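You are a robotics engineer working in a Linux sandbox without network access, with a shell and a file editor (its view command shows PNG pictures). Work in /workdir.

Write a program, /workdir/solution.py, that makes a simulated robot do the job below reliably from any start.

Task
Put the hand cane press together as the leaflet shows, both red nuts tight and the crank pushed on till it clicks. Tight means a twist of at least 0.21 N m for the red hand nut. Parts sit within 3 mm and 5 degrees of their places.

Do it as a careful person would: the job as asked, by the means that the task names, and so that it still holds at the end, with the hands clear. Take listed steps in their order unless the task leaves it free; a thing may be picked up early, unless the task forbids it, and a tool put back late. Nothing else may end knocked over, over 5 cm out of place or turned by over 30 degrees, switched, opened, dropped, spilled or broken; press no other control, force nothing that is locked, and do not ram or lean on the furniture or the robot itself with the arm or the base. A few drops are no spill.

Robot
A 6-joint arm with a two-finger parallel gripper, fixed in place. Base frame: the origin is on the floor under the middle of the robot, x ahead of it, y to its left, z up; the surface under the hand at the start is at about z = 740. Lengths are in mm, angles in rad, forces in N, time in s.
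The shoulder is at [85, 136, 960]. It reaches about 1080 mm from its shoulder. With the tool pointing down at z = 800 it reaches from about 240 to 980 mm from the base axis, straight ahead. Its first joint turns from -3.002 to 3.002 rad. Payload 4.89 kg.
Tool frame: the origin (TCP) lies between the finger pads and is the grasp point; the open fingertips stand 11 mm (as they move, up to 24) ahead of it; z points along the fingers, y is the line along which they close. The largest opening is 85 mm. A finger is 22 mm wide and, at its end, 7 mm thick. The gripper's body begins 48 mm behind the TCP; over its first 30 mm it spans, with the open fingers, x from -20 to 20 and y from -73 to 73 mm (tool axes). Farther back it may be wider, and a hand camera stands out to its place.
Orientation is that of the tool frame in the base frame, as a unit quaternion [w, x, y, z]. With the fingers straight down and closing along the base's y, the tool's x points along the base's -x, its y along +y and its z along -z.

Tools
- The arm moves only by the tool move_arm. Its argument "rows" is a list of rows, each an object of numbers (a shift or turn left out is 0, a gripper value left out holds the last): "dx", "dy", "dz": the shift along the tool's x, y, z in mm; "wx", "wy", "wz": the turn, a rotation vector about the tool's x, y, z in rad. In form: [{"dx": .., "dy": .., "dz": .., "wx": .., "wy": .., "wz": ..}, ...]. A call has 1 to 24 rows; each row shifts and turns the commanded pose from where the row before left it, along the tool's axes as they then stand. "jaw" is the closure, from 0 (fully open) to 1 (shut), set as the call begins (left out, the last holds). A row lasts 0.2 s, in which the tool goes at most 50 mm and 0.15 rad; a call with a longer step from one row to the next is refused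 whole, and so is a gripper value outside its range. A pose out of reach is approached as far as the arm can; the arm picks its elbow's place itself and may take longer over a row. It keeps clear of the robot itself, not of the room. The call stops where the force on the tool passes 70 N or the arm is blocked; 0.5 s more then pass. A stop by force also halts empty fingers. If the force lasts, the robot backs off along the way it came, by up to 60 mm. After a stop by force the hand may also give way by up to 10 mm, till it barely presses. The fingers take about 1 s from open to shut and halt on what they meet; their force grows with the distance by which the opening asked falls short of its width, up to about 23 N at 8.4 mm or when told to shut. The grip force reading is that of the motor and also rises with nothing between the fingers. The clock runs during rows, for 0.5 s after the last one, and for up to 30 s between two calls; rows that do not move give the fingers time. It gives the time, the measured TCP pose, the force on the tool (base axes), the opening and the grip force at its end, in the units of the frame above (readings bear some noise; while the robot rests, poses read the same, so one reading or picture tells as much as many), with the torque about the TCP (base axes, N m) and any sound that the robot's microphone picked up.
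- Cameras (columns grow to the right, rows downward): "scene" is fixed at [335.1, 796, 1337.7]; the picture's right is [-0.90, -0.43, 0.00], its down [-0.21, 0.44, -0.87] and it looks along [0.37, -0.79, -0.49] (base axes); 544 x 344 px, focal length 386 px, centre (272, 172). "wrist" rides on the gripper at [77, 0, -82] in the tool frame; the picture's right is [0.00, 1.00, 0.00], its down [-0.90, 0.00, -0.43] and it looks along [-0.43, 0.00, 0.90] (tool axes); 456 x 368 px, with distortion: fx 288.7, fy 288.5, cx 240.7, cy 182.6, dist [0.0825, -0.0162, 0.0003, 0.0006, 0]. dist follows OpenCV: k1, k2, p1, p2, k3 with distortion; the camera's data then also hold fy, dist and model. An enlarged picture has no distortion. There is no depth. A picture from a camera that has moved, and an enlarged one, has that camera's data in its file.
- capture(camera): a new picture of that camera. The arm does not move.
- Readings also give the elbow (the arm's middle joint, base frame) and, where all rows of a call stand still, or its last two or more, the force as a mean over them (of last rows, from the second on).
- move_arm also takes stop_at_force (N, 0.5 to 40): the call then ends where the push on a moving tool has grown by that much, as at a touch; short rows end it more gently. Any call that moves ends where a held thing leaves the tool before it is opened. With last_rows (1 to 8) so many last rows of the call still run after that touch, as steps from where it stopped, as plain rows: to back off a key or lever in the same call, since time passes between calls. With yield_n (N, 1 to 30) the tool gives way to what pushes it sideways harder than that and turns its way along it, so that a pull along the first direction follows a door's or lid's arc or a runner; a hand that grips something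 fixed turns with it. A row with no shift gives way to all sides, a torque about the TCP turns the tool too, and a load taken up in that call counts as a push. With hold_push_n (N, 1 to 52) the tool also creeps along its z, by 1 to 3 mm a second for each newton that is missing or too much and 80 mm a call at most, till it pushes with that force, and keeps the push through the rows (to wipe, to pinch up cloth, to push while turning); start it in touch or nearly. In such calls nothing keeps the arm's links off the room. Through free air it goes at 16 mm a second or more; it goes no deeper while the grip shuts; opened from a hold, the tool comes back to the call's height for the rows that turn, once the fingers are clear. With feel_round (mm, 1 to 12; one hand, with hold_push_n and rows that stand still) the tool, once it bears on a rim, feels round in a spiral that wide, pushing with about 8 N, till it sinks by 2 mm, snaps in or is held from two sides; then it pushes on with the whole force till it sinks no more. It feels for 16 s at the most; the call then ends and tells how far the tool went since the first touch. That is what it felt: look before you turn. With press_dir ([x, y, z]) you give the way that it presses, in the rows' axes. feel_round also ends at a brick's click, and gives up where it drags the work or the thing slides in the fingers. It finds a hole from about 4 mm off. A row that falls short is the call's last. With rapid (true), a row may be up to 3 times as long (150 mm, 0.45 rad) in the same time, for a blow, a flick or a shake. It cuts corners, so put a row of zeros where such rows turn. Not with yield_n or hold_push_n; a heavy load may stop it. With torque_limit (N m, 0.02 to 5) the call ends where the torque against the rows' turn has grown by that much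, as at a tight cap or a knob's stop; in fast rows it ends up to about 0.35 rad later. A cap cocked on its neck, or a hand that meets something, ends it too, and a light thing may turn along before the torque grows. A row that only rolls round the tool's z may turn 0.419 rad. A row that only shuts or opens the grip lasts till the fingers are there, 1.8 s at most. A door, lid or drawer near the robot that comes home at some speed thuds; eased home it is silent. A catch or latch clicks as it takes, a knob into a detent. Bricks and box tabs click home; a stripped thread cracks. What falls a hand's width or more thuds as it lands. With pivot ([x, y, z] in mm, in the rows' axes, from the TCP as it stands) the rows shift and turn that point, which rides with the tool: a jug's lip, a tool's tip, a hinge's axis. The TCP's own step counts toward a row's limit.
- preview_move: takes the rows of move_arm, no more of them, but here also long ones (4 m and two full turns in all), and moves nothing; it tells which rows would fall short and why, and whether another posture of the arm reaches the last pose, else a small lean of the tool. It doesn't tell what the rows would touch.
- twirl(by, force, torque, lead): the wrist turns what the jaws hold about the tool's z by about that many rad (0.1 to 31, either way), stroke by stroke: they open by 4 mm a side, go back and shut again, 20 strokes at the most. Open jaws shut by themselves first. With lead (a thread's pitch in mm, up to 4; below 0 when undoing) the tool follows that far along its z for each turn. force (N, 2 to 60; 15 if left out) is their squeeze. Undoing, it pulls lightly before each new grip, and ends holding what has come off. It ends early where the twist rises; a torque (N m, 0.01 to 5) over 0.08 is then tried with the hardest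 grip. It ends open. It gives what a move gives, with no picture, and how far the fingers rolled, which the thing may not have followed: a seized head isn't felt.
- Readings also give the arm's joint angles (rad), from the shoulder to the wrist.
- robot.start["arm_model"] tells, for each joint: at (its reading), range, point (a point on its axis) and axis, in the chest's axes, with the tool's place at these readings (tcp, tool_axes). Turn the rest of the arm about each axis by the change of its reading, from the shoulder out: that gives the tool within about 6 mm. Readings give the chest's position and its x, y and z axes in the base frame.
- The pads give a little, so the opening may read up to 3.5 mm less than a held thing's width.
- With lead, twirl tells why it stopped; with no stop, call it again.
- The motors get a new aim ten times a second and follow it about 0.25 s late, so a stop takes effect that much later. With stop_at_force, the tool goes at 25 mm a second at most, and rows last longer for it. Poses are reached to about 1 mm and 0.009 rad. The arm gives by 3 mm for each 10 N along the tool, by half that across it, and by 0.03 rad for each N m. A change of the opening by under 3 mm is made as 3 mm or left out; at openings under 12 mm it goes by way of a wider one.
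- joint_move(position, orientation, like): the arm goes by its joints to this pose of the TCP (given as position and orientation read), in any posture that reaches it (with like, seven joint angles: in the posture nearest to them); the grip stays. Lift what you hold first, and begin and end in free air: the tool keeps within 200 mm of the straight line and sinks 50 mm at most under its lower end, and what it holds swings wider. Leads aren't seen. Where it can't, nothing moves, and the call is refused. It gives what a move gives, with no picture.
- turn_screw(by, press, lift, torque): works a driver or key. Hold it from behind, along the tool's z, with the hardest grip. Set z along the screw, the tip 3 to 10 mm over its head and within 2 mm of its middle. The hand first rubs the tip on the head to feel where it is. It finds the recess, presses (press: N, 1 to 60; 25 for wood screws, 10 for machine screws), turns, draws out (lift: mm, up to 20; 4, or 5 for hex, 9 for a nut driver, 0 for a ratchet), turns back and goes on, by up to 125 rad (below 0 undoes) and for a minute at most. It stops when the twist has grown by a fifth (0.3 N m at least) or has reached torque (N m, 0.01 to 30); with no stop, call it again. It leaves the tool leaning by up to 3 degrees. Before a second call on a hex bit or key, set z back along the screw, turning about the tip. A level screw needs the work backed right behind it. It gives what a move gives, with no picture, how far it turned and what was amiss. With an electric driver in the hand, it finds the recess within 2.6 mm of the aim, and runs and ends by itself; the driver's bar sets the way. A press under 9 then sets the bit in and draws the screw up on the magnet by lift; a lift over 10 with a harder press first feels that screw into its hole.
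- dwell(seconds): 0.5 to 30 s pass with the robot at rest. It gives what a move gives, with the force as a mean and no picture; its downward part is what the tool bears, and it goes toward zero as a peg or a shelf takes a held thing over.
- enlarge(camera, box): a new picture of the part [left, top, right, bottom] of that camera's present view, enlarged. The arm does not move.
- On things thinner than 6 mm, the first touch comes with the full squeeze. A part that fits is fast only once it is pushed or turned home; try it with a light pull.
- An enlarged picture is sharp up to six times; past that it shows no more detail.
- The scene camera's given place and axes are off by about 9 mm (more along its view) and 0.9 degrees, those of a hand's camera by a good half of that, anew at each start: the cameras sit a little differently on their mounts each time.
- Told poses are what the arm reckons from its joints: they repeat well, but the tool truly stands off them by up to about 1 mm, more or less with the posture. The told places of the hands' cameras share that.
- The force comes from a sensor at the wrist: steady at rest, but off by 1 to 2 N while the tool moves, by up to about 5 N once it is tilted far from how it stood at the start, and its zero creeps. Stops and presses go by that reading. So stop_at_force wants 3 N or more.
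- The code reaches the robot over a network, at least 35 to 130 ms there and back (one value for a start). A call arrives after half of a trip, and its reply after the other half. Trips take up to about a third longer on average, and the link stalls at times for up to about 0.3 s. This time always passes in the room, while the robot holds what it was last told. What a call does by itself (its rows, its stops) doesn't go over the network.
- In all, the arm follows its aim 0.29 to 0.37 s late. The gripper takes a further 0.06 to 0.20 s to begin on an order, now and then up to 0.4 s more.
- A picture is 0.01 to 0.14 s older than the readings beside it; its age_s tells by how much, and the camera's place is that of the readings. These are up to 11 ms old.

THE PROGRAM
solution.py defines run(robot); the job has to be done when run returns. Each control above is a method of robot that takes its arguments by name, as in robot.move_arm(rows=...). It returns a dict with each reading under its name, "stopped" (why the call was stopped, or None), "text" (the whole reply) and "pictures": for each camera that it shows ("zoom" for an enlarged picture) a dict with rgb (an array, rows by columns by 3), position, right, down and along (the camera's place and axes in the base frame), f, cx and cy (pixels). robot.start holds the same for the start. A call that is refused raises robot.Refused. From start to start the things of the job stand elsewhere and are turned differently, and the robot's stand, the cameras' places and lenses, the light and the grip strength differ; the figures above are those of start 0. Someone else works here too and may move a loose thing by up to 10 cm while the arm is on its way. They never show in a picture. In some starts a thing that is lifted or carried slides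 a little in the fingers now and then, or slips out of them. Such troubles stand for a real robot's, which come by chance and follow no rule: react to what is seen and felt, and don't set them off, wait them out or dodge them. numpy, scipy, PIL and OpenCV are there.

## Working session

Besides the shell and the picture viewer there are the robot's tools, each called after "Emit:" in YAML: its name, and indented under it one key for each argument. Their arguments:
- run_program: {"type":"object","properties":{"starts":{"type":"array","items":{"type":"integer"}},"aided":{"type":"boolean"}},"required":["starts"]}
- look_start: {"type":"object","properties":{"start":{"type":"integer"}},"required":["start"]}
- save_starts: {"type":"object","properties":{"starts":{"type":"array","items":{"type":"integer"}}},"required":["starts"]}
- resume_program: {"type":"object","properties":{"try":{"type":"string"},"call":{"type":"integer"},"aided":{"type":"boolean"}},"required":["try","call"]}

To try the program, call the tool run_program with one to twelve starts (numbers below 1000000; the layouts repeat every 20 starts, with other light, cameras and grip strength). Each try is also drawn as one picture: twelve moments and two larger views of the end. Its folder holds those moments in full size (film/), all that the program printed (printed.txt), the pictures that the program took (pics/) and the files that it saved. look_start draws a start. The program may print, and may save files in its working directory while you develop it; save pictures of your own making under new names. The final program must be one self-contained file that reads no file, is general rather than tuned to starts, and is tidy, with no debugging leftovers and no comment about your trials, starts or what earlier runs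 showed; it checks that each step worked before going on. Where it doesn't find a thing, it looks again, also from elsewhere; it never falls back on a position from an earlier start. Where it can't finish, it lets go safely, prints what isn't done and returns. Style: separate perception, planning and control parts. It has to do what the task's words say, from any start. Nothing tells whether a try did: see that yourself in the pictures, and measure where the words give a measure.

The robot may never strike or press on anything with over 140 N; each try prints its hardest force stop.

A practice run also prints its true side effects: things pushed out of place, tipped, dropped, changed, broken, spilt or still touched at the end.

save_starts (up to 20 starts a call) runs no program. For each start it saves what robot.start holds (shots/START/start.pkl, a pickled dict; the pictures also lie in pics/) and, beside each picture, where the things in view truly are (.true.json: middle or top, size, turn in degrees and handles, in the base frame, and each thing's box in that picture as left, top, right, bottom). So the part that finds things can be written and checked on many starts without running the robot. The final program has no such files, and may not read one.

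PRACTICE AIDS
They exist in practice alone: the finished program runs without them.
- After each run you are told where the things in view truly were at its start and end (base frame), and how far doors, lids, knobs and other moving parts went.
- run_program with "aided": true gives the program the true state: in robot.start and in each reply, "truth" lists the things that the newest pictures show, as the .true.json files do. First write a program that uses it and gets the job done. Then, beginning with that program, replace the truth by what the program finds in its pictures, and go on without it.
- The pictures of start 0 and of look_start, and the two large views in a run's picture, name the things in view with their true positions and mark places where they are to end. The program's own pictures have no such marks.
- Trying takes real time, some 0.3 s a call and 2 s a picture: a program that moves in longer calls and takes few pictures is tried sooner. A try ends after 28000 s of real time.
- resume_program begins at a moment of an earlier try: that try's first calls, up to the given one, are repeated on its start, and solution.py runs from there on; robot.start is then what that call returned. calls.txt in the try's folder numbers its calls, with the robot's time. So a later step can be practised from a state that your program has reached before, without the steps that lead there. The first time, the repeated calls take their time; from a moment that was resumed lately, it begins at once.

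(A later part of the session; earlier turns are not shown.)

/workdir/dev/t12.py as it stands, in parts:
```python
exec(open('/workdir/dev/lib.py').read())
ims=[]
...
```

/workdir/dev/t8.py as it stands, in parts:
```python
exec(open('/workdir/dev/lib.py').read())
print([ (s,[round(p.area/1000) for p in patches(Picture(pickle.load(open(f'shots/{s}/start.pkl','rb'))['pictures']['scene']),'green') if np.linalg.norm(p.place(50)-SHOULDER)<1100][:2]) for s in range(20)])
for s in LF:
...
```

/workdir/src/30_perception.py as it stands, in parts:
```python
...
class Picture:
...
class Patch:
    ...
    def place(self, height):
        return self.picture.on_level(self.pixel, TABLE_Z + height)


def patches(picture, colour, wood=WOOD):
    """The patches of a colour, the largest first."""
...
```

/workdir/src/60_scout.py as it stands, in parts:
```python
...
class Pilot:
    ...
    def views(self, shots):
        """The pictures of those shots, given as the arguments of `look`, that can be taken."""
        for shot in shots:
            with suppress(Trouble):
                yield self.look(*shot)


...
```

View /workdir/v/a.png

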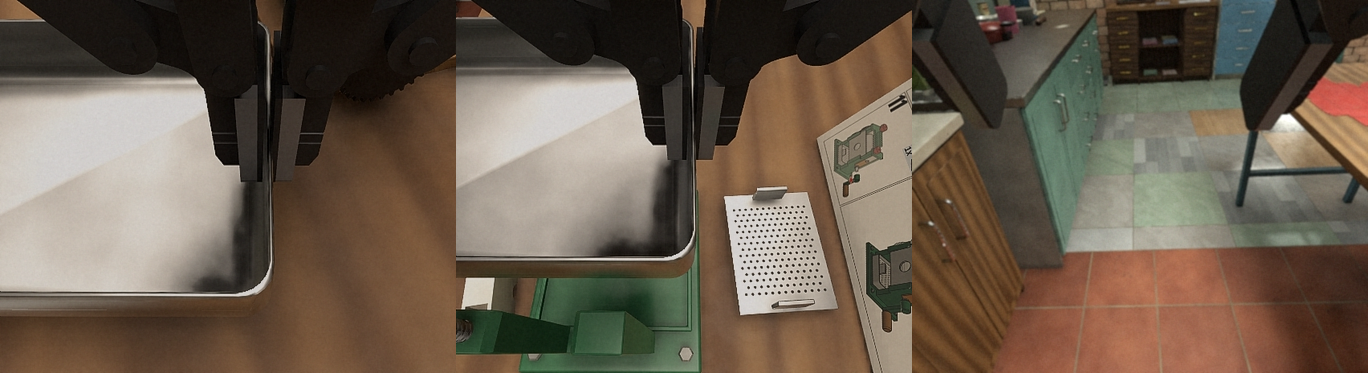

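```bash
cd /workdir && awk '/== juice sieve/{p=1} /== long/{p=0} p' runs/018_start114/log.txt | cut -c1-130; for s in 100 101 102 114; do echo "--- $s"; grep -E "==|placed| in \[" runs/018_start$s/log.txt | sed 's/^[0-9]* //; s/\] \[.*/]/; s/== //; s/placed/P/' | tr '\n' ' ' | sed 's/ | /|/g' | cut -c1-1500; echo; done; grep -B1 -E "lead pale" runs/018_start102/log.txt | grep -v '^--' | head -24 | cut -c1-110; python3 - <<'EOF'
exec(open('/workdir/dev/lib.py').read())
d=json.load(open('runs/018_start103/pics/000_scene.json')); d['rgb']=np.array(Image.open('runs/018_start103/pics/000_scene.png').convert('RGB'))
print([(round(p.area),p.place(50).round(),round(p.on_wood,2)) for p in patches(Picture(d),'green')[:4]])
for s in range(20):
    d=pickle.load(open(f'shots/{s}/start.pkl','rb'))['pictures']['scene']; print(s,[(round(p.area/1000),round(float(p.on_wood),2)) for p in patches(Picture(d),'green')[:3] if p.area>5000],end='; ')
EOF
```

```text
93 == juice sieve
95 grasp Hold(centre=(-52, 0, 28), closing=1, width=30, depth=6, rock=0.0, roll=0.0) 1.22 52.00
98 seen 0.82 [-1.1 0.3 -0.5 | -0.0 -0.0 0.0]
102 gripped 29.90 [-0.7 0.2 0.1 | -0.3 -0.0 -0.0] [-0.6 -0.8 0.1] 26.90
103 lifted [-0.4 -0.8 -1.5] (0.03 -0.07 0.11)
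104 load 0.69 [0.0 0.4 -0.4 | 0.4 -0.3 0.2]
107 load 0.80 [-0.3 -0.1 0.5 | -0.0 0.4 -0.0]
107 press 0.77 [0.6 -0.1 -0.3 | -0.0 0.0 -0.1]
109 load 0.75 [0.1 -0.1 -0.1 | -0.0 0.1 0.0]
109 press 0.68 [0.4 0.4 0.8 | 0.0 -0.0 -0.1]
112 settled [0.3 -0.2 26.3 | -0.1 -0.3 -0.0] [-0.6 -0.6 -0.2]
113 in [0.5 -0.1 -0.1 | 0.2 0.2 -0.0] [-0.3 -0.8 0.5]
117 placed 0.77 [1.1 0.2 0.2 | -0.1 -0.4 0.2]
117 cpu 1
117 SAVED 2
--- 100
juice pan in [-0.1 0.5 -0.0|-0.2 0.1 -0.2] P 0.90 [0.5 0.3 0.4|-0.8 -0.6 0.1] juice sieve in [0.2 0.2 0.5|0.3 -0.1 -0.0] P 0.85 [0.7 -1.0 -0.9|-0.3 0.5 -0.1] long-shaft roller in [0.3 -0.2 -0.6|0.2 0.0 -0.1] P 0.69 [0.6 -0.2 -0.3|0.2 -0.0 0.0] bronze bearing in [0.3 0.9 -1.4|0.1 0.1 -0.0] P 0.75 [-1.0 1.0 0.7|0.6 -0.6 -0.6] bronze bearing in [0.1 0.1 -1.6|0.2 -0.0 -0.0] P 0.79 [-0.6 -0.0 -0.3|0.1 -1.0 -0.0] short-shaft roller in [0.1 0.2 -0.5|0.2 -0.4 0.0] P 0.72 [0.2 0.1 -0.4|0.1 0.0 -0.1] nylon bearing in [0.5 0.1 -1.3|0.0 -0.4 -0.0] P 0.88 [-0.4 -0.1 0.1|-0.0 0.4 -0.2] nylon bearing in [-0.4 0.3 -1.3|0.0 0.1 -0.0] P 0.82 [-0.9 0.2 -0.3|0.1 0.3 -0.1] feed guard in [0.6 0.2 -4.6|-0.1 -0.1 0.1] P 0.84 [2.0 0.3 -0.2|-0.1 -0.4 0.1] top bridge in [0.8 0.1 -1.1|-0.0 0.2 -0.3] P 0.73 [-0.2 0.7 0.5|0.6 -1.1 -0.1] red hand nut in [0.1 -0.6 6.6|-0.1 -0.1 -0.1] P 0.85 [0.0 0.0 -0.0|-0.1 -0.0 -0.0] red hand nut in [0.0 0.0 6.5|-0.3 -0.1 0.1] P 0.80 [-0.2 -0.1 -0.6|-0.2 0.0 -0.1] hand crank in [-0.0 2.3 -0.7|0.0 -0.4 0.1] P 0.72 [1.3 1.5 0.3|-0.1 -1.6 0.2] P again 0.66 [1.1 1.8 0.4|-0.1 -1.7 0.0] 

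--- 101
juice pan juice pan in [0.2 0.1 -0.8|0.3 -0.2 -0.0] P 0.91 [1.2 0.1 0.3|-1.0 -0.7 0.3] juice sieve in [0.2 -0.1 0.2|-0.1 -0.1 -0.1] P 0.82 [0.7 1.4 -0.4|0.4 -0.4 -1.2] long-shaft roller in [-0.3 0.0 -0.0|-0.1 0.2 0.0] P 0.68 [0.1 0.6 -0.4|0.0 -0.0 0.0] bronze bearing in [-0.0 -0.5 -1.4|0.0 -0.0 0.1] P 0.73 [-0.5 -0.6 0.3|-0.2 -1.0 -0.1] bronze bearing in [0.1 -0.0 -1.6|0.1 0.1 0.0] P 0.77 [-0.5 0.3 -0.5|0.0 -0.4 0.0] short-shaft roller in [0.1 0.2 -0.3|-0.2 0.1 0.2] P 0.70 [0.4 -0.1 -0.6|0.0 -0.0 0.2] nylon bearing in [-0.1 -0.4 0.0|0.1 -0.0 0.1] P 0.86 [-0.8 0.0 0.2|-0.1 0.5 0.2] nylon bearing in [-0.0 0.2 -0.6|0.0 0.1 -0.2] P 0.76 [0.3 -0.1 0.3|0.2 -0.4 -0.3] feed guard in [0.4 0.2 41.1|0.5 -0.2 0.2] in [0.2 -0.4 36.8|0.1 -0.0 -0.1] felt in [1.0 -10.6 2.1|5.0 -0.3 0.5] P 0.61 [-0.8 0.0 -0.0|0.0 0.2 0.8] top bridge in [-0.1 -0.1 0.2|-0.2 -0.3 -0.3] P 0.75 [0.3 0.3 0.7|0.4 -0.9 0.3] red hand nut in [0.0 -0.2 6.9|0.1 -0.2 -0.2] P 0.84 [0.0 0.3 -0.3|0.1 -0.2 -0.0] red hand nut in [-0.2 0.2 7.0|0.0 0.0 0.4] P 0.78 [-0.4 -0.0 -0.3|-0.1 -0.2 0.0] hand crank in [0.1 1.5 -0.8|-0.2 -0.5 0.0] P 0.67 [0.3 0.9 -0.6|-0.0 -0.7 0.4] 

--- 102
juice pan in [-0.1 0.5 -0.7|0.3 0.2 0.0] P 0.84 [-0.6 -1.6 -0.0|-0.2 0.3 -0.6] juice sieve in [-0.3 0.0 0.2|-0.4 0.1 0.3] P 0.79 [-0.3 -0.5 0.2|-0.5 0.5 0.1] long-shaft roller in [-0.5 -0.3 -0.7|-0.4 -0.2 0.3] P 0.65 [0.0 -0.3 -0.4|-0.2 0.0 0.4] bronze bearing in [0.5 -0.5 -1.3|-0.1 0.1 -0.0] P 0.74 [-0.1 -0.7 -0.1|-0.1 -0.9 0.2] bronze bearing in [0.3 0.4 -1.4|0.1 -0.1 -0.1] P 0.77 [-0.3 0.2 -0.2|-0.2 -0.3 -0.1] short-shaft roller in [-0.1 0.3 0.4|-0.3 -0.2 0.4] P 0.72 [0.3 0.5 -0.5|-0.1 0.0 0.1] nylon bearing in [-0.1 -0.2 -0.6|-0.2 0.1 0.2] P 0.85 [-0.6 -0.4 0.8|-0.3 0.2 -0.0] nylon bearing in [0.4 -0.1 -0.8|0.2 -0.2 -0.2] P 0.80 [0.1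 -0.3 0.4|0.0 0.0 -0.2] feed guard in [0.2 0.7 35.6|-0.4 -0.3 -0.0] in [0.5 0.1 26.1|-0.3 -0.2 -0.2] felt in [1.1 -0.9 4.7|-8.7 -1.0 0.5] in [0.5 5.6 63.9|0.7 0.1 0.2] felt in [-0.3 6.6 4.8|-6.6 -0.8 1.2] feed guard feed guard feed guard feed guard feed guard in [1.0 -0.3 -7.3|-0.1 -0.0 0.3] P 0.71 [-1.3 0.0 0.1|-0.0 0.5 0.1] top bridge in [0.5 0.3 0.6|0.2 0.1 -0.3] P 0.67 [0.4 0.6 0.6|0.5 -1.5 -0.0] red hand nut in [-0.2 -0.3 7.5|-0.2 0.1 0.2] P 0.84 [-0.0 0.1 -0.4|-0.4 -0.3 -0.1] red hand nut in [0.6 -0.6 6.9|-0.2 0.1 0.1] P 0.84 [0.1 -0.0 -0.1|-0.2 -0.5 -0.0] hand crank in [0.2 1.9 -0.3|-0.2 -0.4 0.3] P 0.61 [0.0 0.4 -0.2|0.3 -0.5 0.6] 

--- 114
juice pan in [-0.6 0.5 -0.6|-0.1 -0.0 0.1] P 0.93 [-0.3 -0.3 -0.5|-0.3 0.2 -0.0] juice sieve in [0.5 -0.1 -0.1|0.2 0.2 -0.0] P 0.77 [1.1 0.2 0.2|-0.1 -0.4 0.2] long-shaft roller in [0.2 0.6 -0.7|-0.1 0.3 0.2] P 0.66 [0.3 1.2 -0.6|-0.1 -0.0 0.0] bronze bearing in [0.5 -0.3 -1.0|0.1 -0.0 -0.3] P 0.73 [-0.4 -0.2 -0.0|0.3 -0.6 -0.3] bronze bearing in [-0.0 0.1 -1.6|-0.1 0.0 0.1] P 0.82 [0.9 0.1 -0.2|-0.2 0.6 -0.1] short-shaft roller in [0.5 0.1 -0.5|-0.1 -0.1 -0.0] P 0.70 [0.6 0.3 -1.0|-0.3 0.0 0.0] nylon bearing in [0.2 -0.3 -0.6|-0.1 -0.4 0.0] P 0.80 [-0.6 -0.5 0.3|0.3 0.4 -0.0] nylon bearing in [0.3 0.0 -0.4|0.0 -0.2 0.1] P 0.82 [-0.7 0.7 -0.5|0.3 0.2 -0.1] feed guard in [0.5 -0.3 43.9|-0.4 -0.1 0.2] in [-0.1 0.4 42.6|0.1 0.2 -0.1] felt in [0.8 10.1 11.8|-2.3 0.1 -0.4] in [0.3 0.9 22.5|0.4 -0.1 0.2] felt in [-1.2 5.5 -8.4|-7.9 0.4 -0.4] P 0.60 [1.9 -0.6 -0.1|0.1 -0.2 -0.8] top bridge in [0.6 0.2 -0.8|0.1 0.1 0.0] P 0.74 [-0.0 0.7 0.3|0.5 -1.6 0.0] red hand nut in [-0.1 -0.3 7.6|0.1 0.1 0.1] P 0.80 [0.2 -0.4 -0.3|-0.1 -0.1 0.0] red hand nut in [-0.1 0.2 7.3|0.0 -0.4 -0.0] P 0.81 [-0.1 0.4 -0.4|0.2 -0.5 0.1] hand crank in [0.2 1.6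 -0.5|-0.1 -0.0 0.1] P 0.67 [0.7 0.8 0.0|-0.3 -1.4 0.5] 

49 fits ((pan 0.83) (siev 0.50) (roll 0.00) (roll 0.18) (guar 0.25))
49 lead pale 13958 [950.5 173.2 770.0] juice pan
51 fits ((pan 0.37) (siev 0.81) (roll 0.00) (roll 0.17) (guar 0.38))
51 lead pale 10959 [875.7 399.8 770.0] juice sieve
56 fits ((pan 0.55) (siev 0.40) (roll 0.51) (roll 0.00) (guar 0.40))
56 lead pale 5391 [660.8 279.4 770.0] juice pan
58 fits ((pan 0.28) (siev 0.40) (roll 0.00) (roll 0.60) (guar 0.41))
58 lead pale 5163 [745.2 294.7 770.0] short-shaft roller
60 fits ((roll 0.00) (roll 0.13) (bear 0.20) (guar 0.17))
60 lead pale 2211 [736.8 521.4 770.0] None
62 fits ((bear 0.57) (guar 0.06))
62 lead pale 1375 [693.2 -122.3 770.0] nylon bearing
66 fits ((bear 0.75) (guar 0.11))
66 lead pale 977 [637.3 -198.5 770.0] nylon bearing
76 fits ((bear 0.23) (guar 0.40))
76 lead pale 547 [999.4 -374.2 770.0] feed guard
79 fits ((guar 0.14))
79 lead pale 206 [857.2 539.5 770.0] None
99 fits ((roll 0.50))
99 lead pale 4427 [664.0 276.3 770.0] long-shaft roller
343 fits ((guar 0.44))
343 lead pale 549 [1028.8 -393.3 770.0] feed guard
354 fits ((guar 0.36))
354 lead pale 777 [1006.3 -389.5 770.0] feed guard
[(120129, array([-66., 962., 790.]), np.float64(0.65)), (28433, array([696., 106., 790.]), np.float64(0.7)), (4300, array([ 544., -179.,  790.]), np.float64(0.85)), (1537, array([1315.,  801.,  790.]), np.float64(0.65))]
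0 [(191, 0.23), (50, 0.11), (31, 0.85)]; 1 [(30, 0.74), (22, 0.08)]; 2 [(28, 0.69)]; 3 [(33, 0.75)]; 4 [(79, 0.42), (27, 0.81)]; 5 [(32, 0.81), (5, 0.9)]; 6 [(25, 0.83), (24, 0.81)]; 7 [(31, 0.7), (5, 0.86)]; 8 [(27, 0.83), (26, 0.16)]; 9 [(30, 0.72)]; 10 [(29, 0.69), (20, 0.13), (7, 0.0)]; 11 [(152, 0.66), (27, 0.81), (23, 0.81)]; 12 [(32, 0.84), (29, 0.23)]; 13 [(32, 0.72), (30, 0.2)]; 14 [(164, 0.75), (30, 0.87), (5, 0.88)]; 15 [(26, 0.82), (12, 0.25)]; 16 [(27, 0.75), (10, 0.07)]; 17 [(29, 0.21), (26, 0.8)]; 18 [(128, 0.47), (27, 0.66), (8, 0.47)]; 19 [(106, 0.35), (33, 0.87), (26, 0.83)]; 
```

```bash
cd /workdir && ls && wc -l src/* && cat dev/build.sh && cat src/10_geometry.py src/20_parts.py
```

```text
__pycache__
dev
pics
runs
shots
solution.py
src
start0
v
  257 src/10_geometry.py
  182 src/20_parts.py
   98 src/25_kinds.py
  329 src/30_perception.py
  280 src/40_planning.py
  122 src/50_control.py
  212 src/60_scout.py
  317 src/70_fitter.py
 1797 total
#!/bin/bash
# usage: build.sh [extra dev file]  -> solution.py
cd /workdir; cat src/*.py "$@" > solution.py; python3 -m py_compile solution.py
import itertools
import re
from contextlib import suppress
from dataclasses import dataclass, field, replace
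from functools import cached_property, lru_cache

import cv2
import numpy as np
from scipy.ndimage import maximum_filter
from scipy.spatial.transform import Rotation

# ======================================================================================
# GEOMETRY.  Poses are 4 x 4 matrices; lengths are in mm and angles in rad.
# ======================================================================================

X, Y, Z = np.eye(3)
SAME = np.eye(4)
SIDES = (1, -1)


def turn(rotvec):
    return cv2.Rodrigues(np.array(rotvec, float))[0]


def rotvec_of(rotation):
    return Rotation.from_matrix(rotation).as_rotvec()


def pose(position=(0, 0, 0), rotation=SAME[:3, :3]):
    result = np.eye(4)
    result[:3, :3], result[:3, 3] = rotation, position
    return result


def shift(x=0.0, y=0.0, z=0.0):
    return pose((x, y, z))


def spin(axis, angle):
    return pose(rotation=turn(np.asarray(axis, float) * angle))


def nudge(six):
    """A motion given as three shifts and a rotation vector."""
    return pose(six[:3], turn(six[3:]))


def six_of(motion):
    return np.r_[motion[:3, 3], rotvec_of(motion[:3, :3])]


def inverse(motion):
    return pose(-motion[:3, :3].T @ motion[:3, 3], motion[:3, :3].T)


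def about(axes, motion):
    """A motion that is given in `axes`, as a motion in the base frame."""
    return axes @ motion @ inverse(axes)


def carry(motion, points):
    return np.asarray(points, float) @ motion[:3, :3].T + motion[:3, 3]


def gap(first, second):
    """Distance and angle between two poses."""
    cosine = (np.sum(first[:3, :3] * second[:3, :3]) - 1) / 2
    return float(np.linalg.norm(first[:3, 3] - second[:3, 3])), float(np.arccos(np.clip(cosine, -1, 1)))


def bearing_of(vector):
    return float(np.arctan2(vector[1], vector[0]))


def wrap(angle):
    return (angle + np.pi) % (2 * np.pi) - np.pi


def unit(vectors):
    vectors = np.asarray(vectors, float)
    return vectors / np.maximum(np.linalg.norm(vectors, axis=-1, keepdims=True), 1e-12)


def swing(start, end):
    """The smallest rotation that takes one direction to another, as a rotation vector."""
    axis = np.cross(start, end)
    return unit(axis) * np.arctan2(np.linalg.norm(axis), np.dot(start, end))


class Shape:
    """A rigid body made of convex solids, with the edges by which a camera sees it."""

    def __init__(self):
        self.solids = []      # (face normals, face offsets, corners) of each convex solid
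        self.lines = []       # (start, end, one face's normal, the other face's normal)
        self.barrels = []     # (start, end, radius) of round walls, seen by their outline
        self._creases = {}

    def prism(self, outline, axis, ends, edges=True):
        """A convex outline, given in the two axes that follow `axis`, drawn out along it."""
        flat = np.asarray(outline, float)
        low, high = sorted(ends)
        rings = [np.roll(np.c_[np.full(len(flat), end), flat], axis, 1) for end in (low, high)]
        along = np.eye(3)[axis]
        walls = unit(np.cross(np.roll(rings[0], -1, 0) - rings[0], along))
        walls *= np.sign(np.sum(walls * (rings[0] - rings[0].mean(0)), 1))[:, None]
        self.solids.append((np.vstack([walls, -along, along]),
                            np.r_[np.sum(walls * rings[0], 1), -low, high], np.vstack(rings)))
        for i in range(len(flat) if edges else 0):
            self.lines += [(ring[i - 1], ring[i], walls[i - 1], cap)
                           for ring, cap in zip(rings, (-along, along))]
            if walls[i - 1] @ walls[i] < 0.85:
                self.lines.append((rings[0][i], rings[1][i], walls[i - 1], walls[i]))
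        return self

    def box(self, xs, ys, zs, edges=True):
        return self.prism([(xs[0], ys[0]), (xs[1], ys[0]), (xs[1], ys[1]), (xs[0], ys[1])], 2, zs, edges)

    def trace(self, points):
        """A visible line that is no edge of a solid, such as the rim of a hole."""
        points = np.asarray(points, float)
        self.lines += [(start, end, np.zeros(3), np.zeros(3)) for start, end in zip(points, points[1:])]
        return self

    def ring(self, centre, axis, radius, arc=(0.0, 2 * np.pi)):
        angles = np.linspace(*arc, 37)
        flat = radius * np.c_[np.zeros(len(angles)), np.cos(angles), np.sin(angles)]
        return self.trace(np.roll(flat, axis, 1) + centre)

    def rod(self, centre, axis, ends, radius, bevels=(0.0, 0.0), rims=(True, True)):
        """A cylinder through `centre`, which is given in the two axes that follow `axis`."""
        def on_axis(place):
            return np.roll([place, *centre], axis).astype(float)

        angles = np.arange(16) * np.pi / 8
        circle = np.c_[np.cos(angles), np.sin(angles)]
        shoulders = ends[0] + bevels[0], ends[1] - bevels[1]
        self.prism(centre + radius * circle, axis, shoulders, edges=False)
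        self.barrels.append((on_axis(shoulders[0]), on_axis(shoulders[1]), radius))
        for face, shoulder, bevel, rim in zip(ends, shoulders, bevels, rims):
            if rim:
                self.ring(on_axis(shoulder), axis, radius)
            if bevel:
                self.prism(centre + (radius - bevel) * circle, axis, (face, shoulder), edges=False)
                self.ring(on_axis(face), axis, radius - bevel)
        return self

    @cached_property
    def faces(self):
        normals, offsets, _ = zip(*self.solids)
        return np.vstack(normals), np.concatenate(offsets), np.cumsum([0, *map(len, offsets)])[:-1]

    @cached_property
    def corners(self):
        return np.vstack([corners for _, _, corners in self.solids])

    @cached_property
    def middle(self):
        return (self.corners.min(0) + self.corners.max(0)) / 2

    @cached_property
    def radius(self):
        return float(np.linalg.norm(self.corners - self.middle, axis=1).max())

    @cached_property
    def skin(self):
        """Points all over the solids' edges, for clearance checks."""
        points = []
        for _, _, corners in self.solids:
            rings = corners.reshape(2, -1, 3)
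            for start, end in zip(np.vstack([corners, rings[0]]),
                                  np.vstack([*np.roll(rings, 1, 1), rings[1]])):
                points.append(np.linspace(start, end, 2 + int(np.linalg.norm(end - start) / 9)))
        return np.unique(np.vstack(points).round(2), axis=0)

    def depth(self, points):
        """How far points lie inside the body; negative outside."""
        normals, offsets, firsts = self.faces
        return np.minimum.reduceat(offsets[:, None] - normals @ points.T, firsts).max(0)

    def hides(self, points, eye, slack=0.3):
        """Whether the body stands between each point and the eye, the eye's own housing aside."""
        normals, offsets, firsts = self.faces
        rate = normals @ (eye - points).T + 1e-9
        reach = (offsets[:, None] - slack - normals @ points.T) / rate
        enter = np.maximum.reduceat(np.where(rate < 0, reach, 0.0), firsts)
        leave = np.minimum.reduceat(np.where(rate > 0, reach, 1.0), firsts)
        return (enter < np.minimum(leave, 1 - 20 / np.linalg.norm(eye - points, axis=1))).any(0)

    def creases(self, spacing):
        """Points and directions along the edges that are left where the solids join."""
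        if spacing not in self._creases:
            table = np.array(self.lines)
            lengths = np.linalg.norm(table[:, 1] - table[:, 0], axis=1)
            totals = np.cumsum(lengths)
            places = np.arange(spacing / 2, totals[-1], spacing)
            index = np.searchsorted(totals, places)
            start, end, one, other = table[index].transpose(1, 0, 2)
            points = end + ((totals[index] - places) / lengths[index])[:, None] * (start - end)
            outward, sideways = unit(one + other), unit(one - other)
            filled = sum(self.depth(points + 0.4 * probe) > 0
                         for probe in (outward, -outward, sideways, -sideways))
            keep = ~one.any(1) | (filled % 2 == 1)
            self._creases[spacing] = points[keep], unit(end - start)[keep]
        return self._creases[spacing]

    def edges_from(self, eye, spacing):
        """Points and directions along all edges and outlines that the body shows to the eye."""
        points, directions = ([table] for table in self.creases(spacing))
        for start, end, radius in self.barrels:
            along = unit(end - start)
            toward = eye - start - along * ((eye - start) @ along)
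            lean = radius / max(np.linalg.norm(toward), radius + 1e-6)
            count = max(1, round(np.linalg.norm(end - start) / spacing))
            spine = start + np.outer((np.arange(count) + 0.5) / count, end - start)
            sideways = np.sqrt(1 - lean ** 2) * np.cross(along, unit(toward))
            points += [spine + radius * (lean * unit(toward) + side * sideways) for side in SIDES]
            directions.append(np.tile(along, (2 * count, 1)))
        points, directions = np.vstack(points), np.vstack(directions)
        shown = ~self.hides(points, eye)
        return points[shown], directions[shown]


@dataclass(eq=False)
class Body:
    """A shape at a place."""
    shape: Shape
    pose: np.ndarray

    @property
    def middle(self):
        return carry(self.pose, self.shape.middle)

    def depth(self, points):
        return self.shape.depth(carry(inverse(self.pose), points))

    def hides(self, points, eye):
        back = inverse(self.pose)
        return self.shape.hides(carry(back, points), carry(back, eye))

    def clearance(self, other, enough=30.0):
        """The least gap to another body, told up to `enough`; negative where they overlap."""
        least = enough
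        if np.linalg.norm(self.middle - other.middle) < self.shape.radius + other.shape.radius + enough:
            for one, two in ((self, other), (other, self)):
                points = carry(inverse(two.pose) @ one.pose, one.shape.skin)
                corners = two.shape.corners
                points = points[((points > corners.min(0) - enough) & (points < corners.max(0) + enough)).all(1)]
                if len(points):
                    least = min(least, -float(two.shape.depth(points).max()))
        return least

    def lowest(self):
        return float(carry(self.pose, self.shape.corners)[:, 2].min())

    def highest(self):
        return float(carry(self.pose, self.shape.corners)[:, 2].max())


# ======================================================================================
# THE PRESS AND THE HAND.  The press's own axes start on the table under its middle:
# x runs from the feed side to the back, y towards the gears and z up.
# ======================================================================================

TABLE_Z = 740.0
PLATE_TOP = 10.0
LOWER_AXIS = 78.5
UPPER_AXIS = 128.5
POST_TOP = 168.5
BRIDGE_TOP = 176.5
STUD_TOP = 189.6
CHEEK_Y = 62.0
STUD_X = 26.1
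GUARD_SEAT = (-39.8, 0.0, 60.0)
RAIL_TOP = 125.0
COLLAR_Y = -81.0
SHAFT_END_Y = -99.0
CRANK_THROW = 56.0
HUB_LENGTH = 27.0


def both(half):
    return -half, half


def add_rails(shape):
    for side in SIDES:
        shape.box((-46.3, -42.4), (side * 54.1, side * 69.8), (56.5, 118.3))
        shape.box((-42.4, -35.8), (side * 62.6, side * 69.8), (56.5, 118.3))
        shape.prism([(118.3, -46.3), (118.3, -42.4), (RAIL_TOP, -45.3), (RAIL_TOP, -47.3)], 1,
                    (side * 54.1, side * 69.8), edges=False)
    return shape


def frame_shape():
    shape = Shape().box(both(74.6), both(82.7), (0, 9.4), edges=False)
    shape.trace([(74.6 * a, 82.7 * b, 9.0) for a, b in ((1, 1), (1, -1), (-1, -1), (-1, 1), (1, 1))])
    shape.trace([(63.9 * a, 50.0 * b, 14.2) for a, b in ((1, 1), (1, -1), (-1, -1), (-1, 1), (1, 1))])
    sixths = np.arange(6) * np.pi / 3
    for side in SIDES:
        cheek = side * 54.15, side * 69.8
        shape.box(both(35.8), cheek, (9.4, 71.5))
        shape.rod((side * STUD_X, side * CHEEK_Y), 2, (POST_TOP, STUD_TOP), 4.0, (0, 1.0), (False, True))
        for end in SIDES:
            shape.prism([(71.5, end * 15.05), (POST_TOP - 3.9, end * 15.05), (POST_TOP, end * 18.0),
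                         (POST_TOP, end * 35.8), (71.5, end * 35.8)], 1, cheek)
            shape.prism(np.c_[end * 62 + 5 * np.cos(sixths), side * 70 + 5 * np.sin(sixths)], 2, (9.4, 15.5))
    return add_rails(shape)


def pan_shape():
    quarter = np.linspace(0, np.pi / 2, 4)
    outline = np.vstack([np.c_[a * 54.4 + 7 * np.cos(quarter + i * np.pi / 2),
                               b * 40.4 + 7 * np.sin(quarter + i * np.pi / 2)]
                         for i, (a, b) in enumerate(((1, 1), (-1, 1), (-1, -1), (1, -1)))])
    shape = Shape().prism(outline, 2, (0, 2), edges=False)
    for side in SIDES:
        shape.box((side * 60.0, side * 61.5), both(43), (2, 25), edges=False)
        shape.box(both(57), (side * 46.0, side * 47.5), (2, 25), edges=False)
    return shape.trace(np.c_[np.vstack([outline, outline[:1]]), np.full(len(outline) + 1, 25.3)])


def sieve_shape():
    shape = Shape().box(both(56.7), both(42.7), (13.2, 14.8), edges=False)
    shape.trace([(56.7 * a, 42.7 * b, 14.8) for a, b in ((1, 1), (1, -1), (-1, -1), (-1, 1), (1, 1))])
    for side in SIDES:
        shape.box((side * 50.5, side * 53.5), both(15), (14.8, 35.8))
        shape.box(both(50), (side * 34.3, side * 37.3), (0, 13.2), edges=False)
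    return shape


def add_crank_stub(shape):
    shape.rod((0, 0), 1, (COLLAR_Y, -76.4), 10.5, (1.5, 1.5))
    return shape.rod((0, 0), 1, (SHAFT_END_Y, COLLAR_Y), 6, (1.6, 0), (True, False))


def roller_shape(long_shaft):
    shape = Shape().rod((0, 0), 1, both(49), 23.9, (3, 3))
    shape.rod((0, 0), 1, (49, 76.5), 7, rims=(False, True)).rod((0, 0), 1, (76.5, 87.5), 25.8)
    if long_shaft:
        return add_crank_stub(shape.rod((0, 0), 1, (-76.4, -49), 7, rims=(False, False)))
    return shape.rod((0, 0), 1, (-72.8, -49), 7, rims=(True, False))


def bearing_shape(height, notches):
    shape = Shape()
    for end in SIDES:
        shape.box((end * 7.8, end * 14.45), both(11.5), (0, height))
        for side in SIDES:
            shape.box((end * 14.45, end * 19.95), (side * 8.6, side * 11.5), (0, height))
    shape.box(both(7.8), both(11.5), (7.5, height - 7.5 * (notches - 1)), edges=notches == 1)
    for side in SIDES:
        shape.ring((0, side * 11.5, -0.3), 1, 7.8, both(1.2))
        if notches == 2:
            shape.ring((0, side * 11.5, height + 0.3), 1, 7.8, (np.pi - 1.2, np.pi + 1.2))
    return shape


def guard_shape():
    shape = Shape().box(both(2), both(60.9), (0, 85.8))
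    return shape.ring((2, 0, 43), 0, 16.2).ring((-2, 0, 43), 0, 16.2)


def stand_shape():
    """The guard's stand, from the guard's lower edge."""
    shape = Shape().box(both(25), both(44.8), (-6, -0.1))
    for side in SIDES:
        shape.box((side * 3.4, side * 13.8), both(44.8), (-0.1, 19.6))
    return shape


def cradle_shape():
    """The part of the rollers' cradle that is under one roller, from the roller's axis."""
    shape = Shape().box(both(33), both(68), (-40, -34))
    for side in SIDES:
        shape.box(both(20), (side * 55, side * 66), (-34, 0))
    return shape


def bridge_shape():
    shape = Shape().box(both(14.7), both(48.1), (0, 8)).box(both(5.8), both(34.6), (8, 24))
    for side in SIDES:
        shape.box(both(36.8), (side * 48.1, side * 75.8), (0, 8))
        shape.ring((side * STUD_X, side * CHEEK_Y, 8), 2, 4.9)
    return shape


def nut_shape():
    shape = Shape().rod((0, 0), 2, (8, 20.2), 15.85, (0, 1.8), (True, False))
    return shape.rod((0, 0), 2, (0, 8), 9.3, rims=(True, False)).ring((0, 0, 20.2), 2, 4.37)


def crank_shape():
    """From the mouth of the hub, whose bore opens towards +y; the arm runs along +x."""
    shape = Shape().rod((0, 0), 1, (-HUB_LENGTH, 0), 12, (2, 0))
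    shape.box((10, 63.6), (-20.4, -12.7), both(7.7))
    return shape.rod((0, CRANK_THROW), 1, (-76, -23), 12, (3, 3))


def leaflet_shape():
    """From the middle of its lower edge; it leans back along +x."""
    shape = Shape().prism([(0, 0), (264, 150), (0, 193)], 1, both(210), edges=False)
    return shape.trace([(0, 210, 1), (150, 210, 264), (150, -210, 264), (0, -210, 1), (0, 210, 1)])


RAILS = add_rails(Shape())
CRANK_STUB = add_crank_stub(Shape())
FULL_OPENING = 85.0
PAD_LENGTH = 37.0


def tip_reach(opening):
    """How far the fingertips stand ahead of the TCP; they swing on links 57 mm long."""
    return 24.3 - 57.15 * (1 - np.sqrt(1 - ((opening - 10.5) / 114.3) ** 2))


@lru_cache(maxsize=None)
def hand_shape(opening):
    """The gripper with its camera, in the tool's axes."""
    tip, inner = tip_reach(opening), opening / 2
    shape = Shape().rod((0, 0), 2, (-200, -100), 39)
    shape.prism([(-20, -49), (20, -49), (42, -82), (38, -100), (-38, -100), (-42, -82)], 0, both(19))
    shape.box((-56, -35), both(13), (-120, -81))
    shape.prism([(-79, 88), (-90, 66), (-114, 77), (-103, 100)], 1, both(13))
    shape.prism([(-97, 74), (-116, 35), (-126, 35), (-107, 78)], 1, both(6))
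    elbow = 61 + 0.12 * opening, -62 - 0.3 * opening
    for side in SIDES:
        shape.box(both(11), (side * inner, side * (inner + 7.2)), (tip - PAD_LENGTH, tip))
        shape.box(both(8), (side * (inner + 7), side * (inner + 13.5)), (tip - PAD_LENGTH, tip - 6))
        shape.prism([(side * y, z) for y, z in ((inner + 1, tip - PAD_LENGTH), (inner + 15, tip - 35),
                     (inner + 31, tip - 44), elbow, (elbow[0] - 8, elbow[1] - 11), (inner + 1, tip - 48))],
                    0, both(14.5))
        shape.prism([(side * y, z) for y, z in ((inner + 1, tip - 39), (inner + 13, tip - 39), (19, -82),
                                                (6.5, -82))], 0, both(19.5))
    return shape


def hand_at(tool, opening):
    return Body(hand_shape(int(round(opening))), tool)
```

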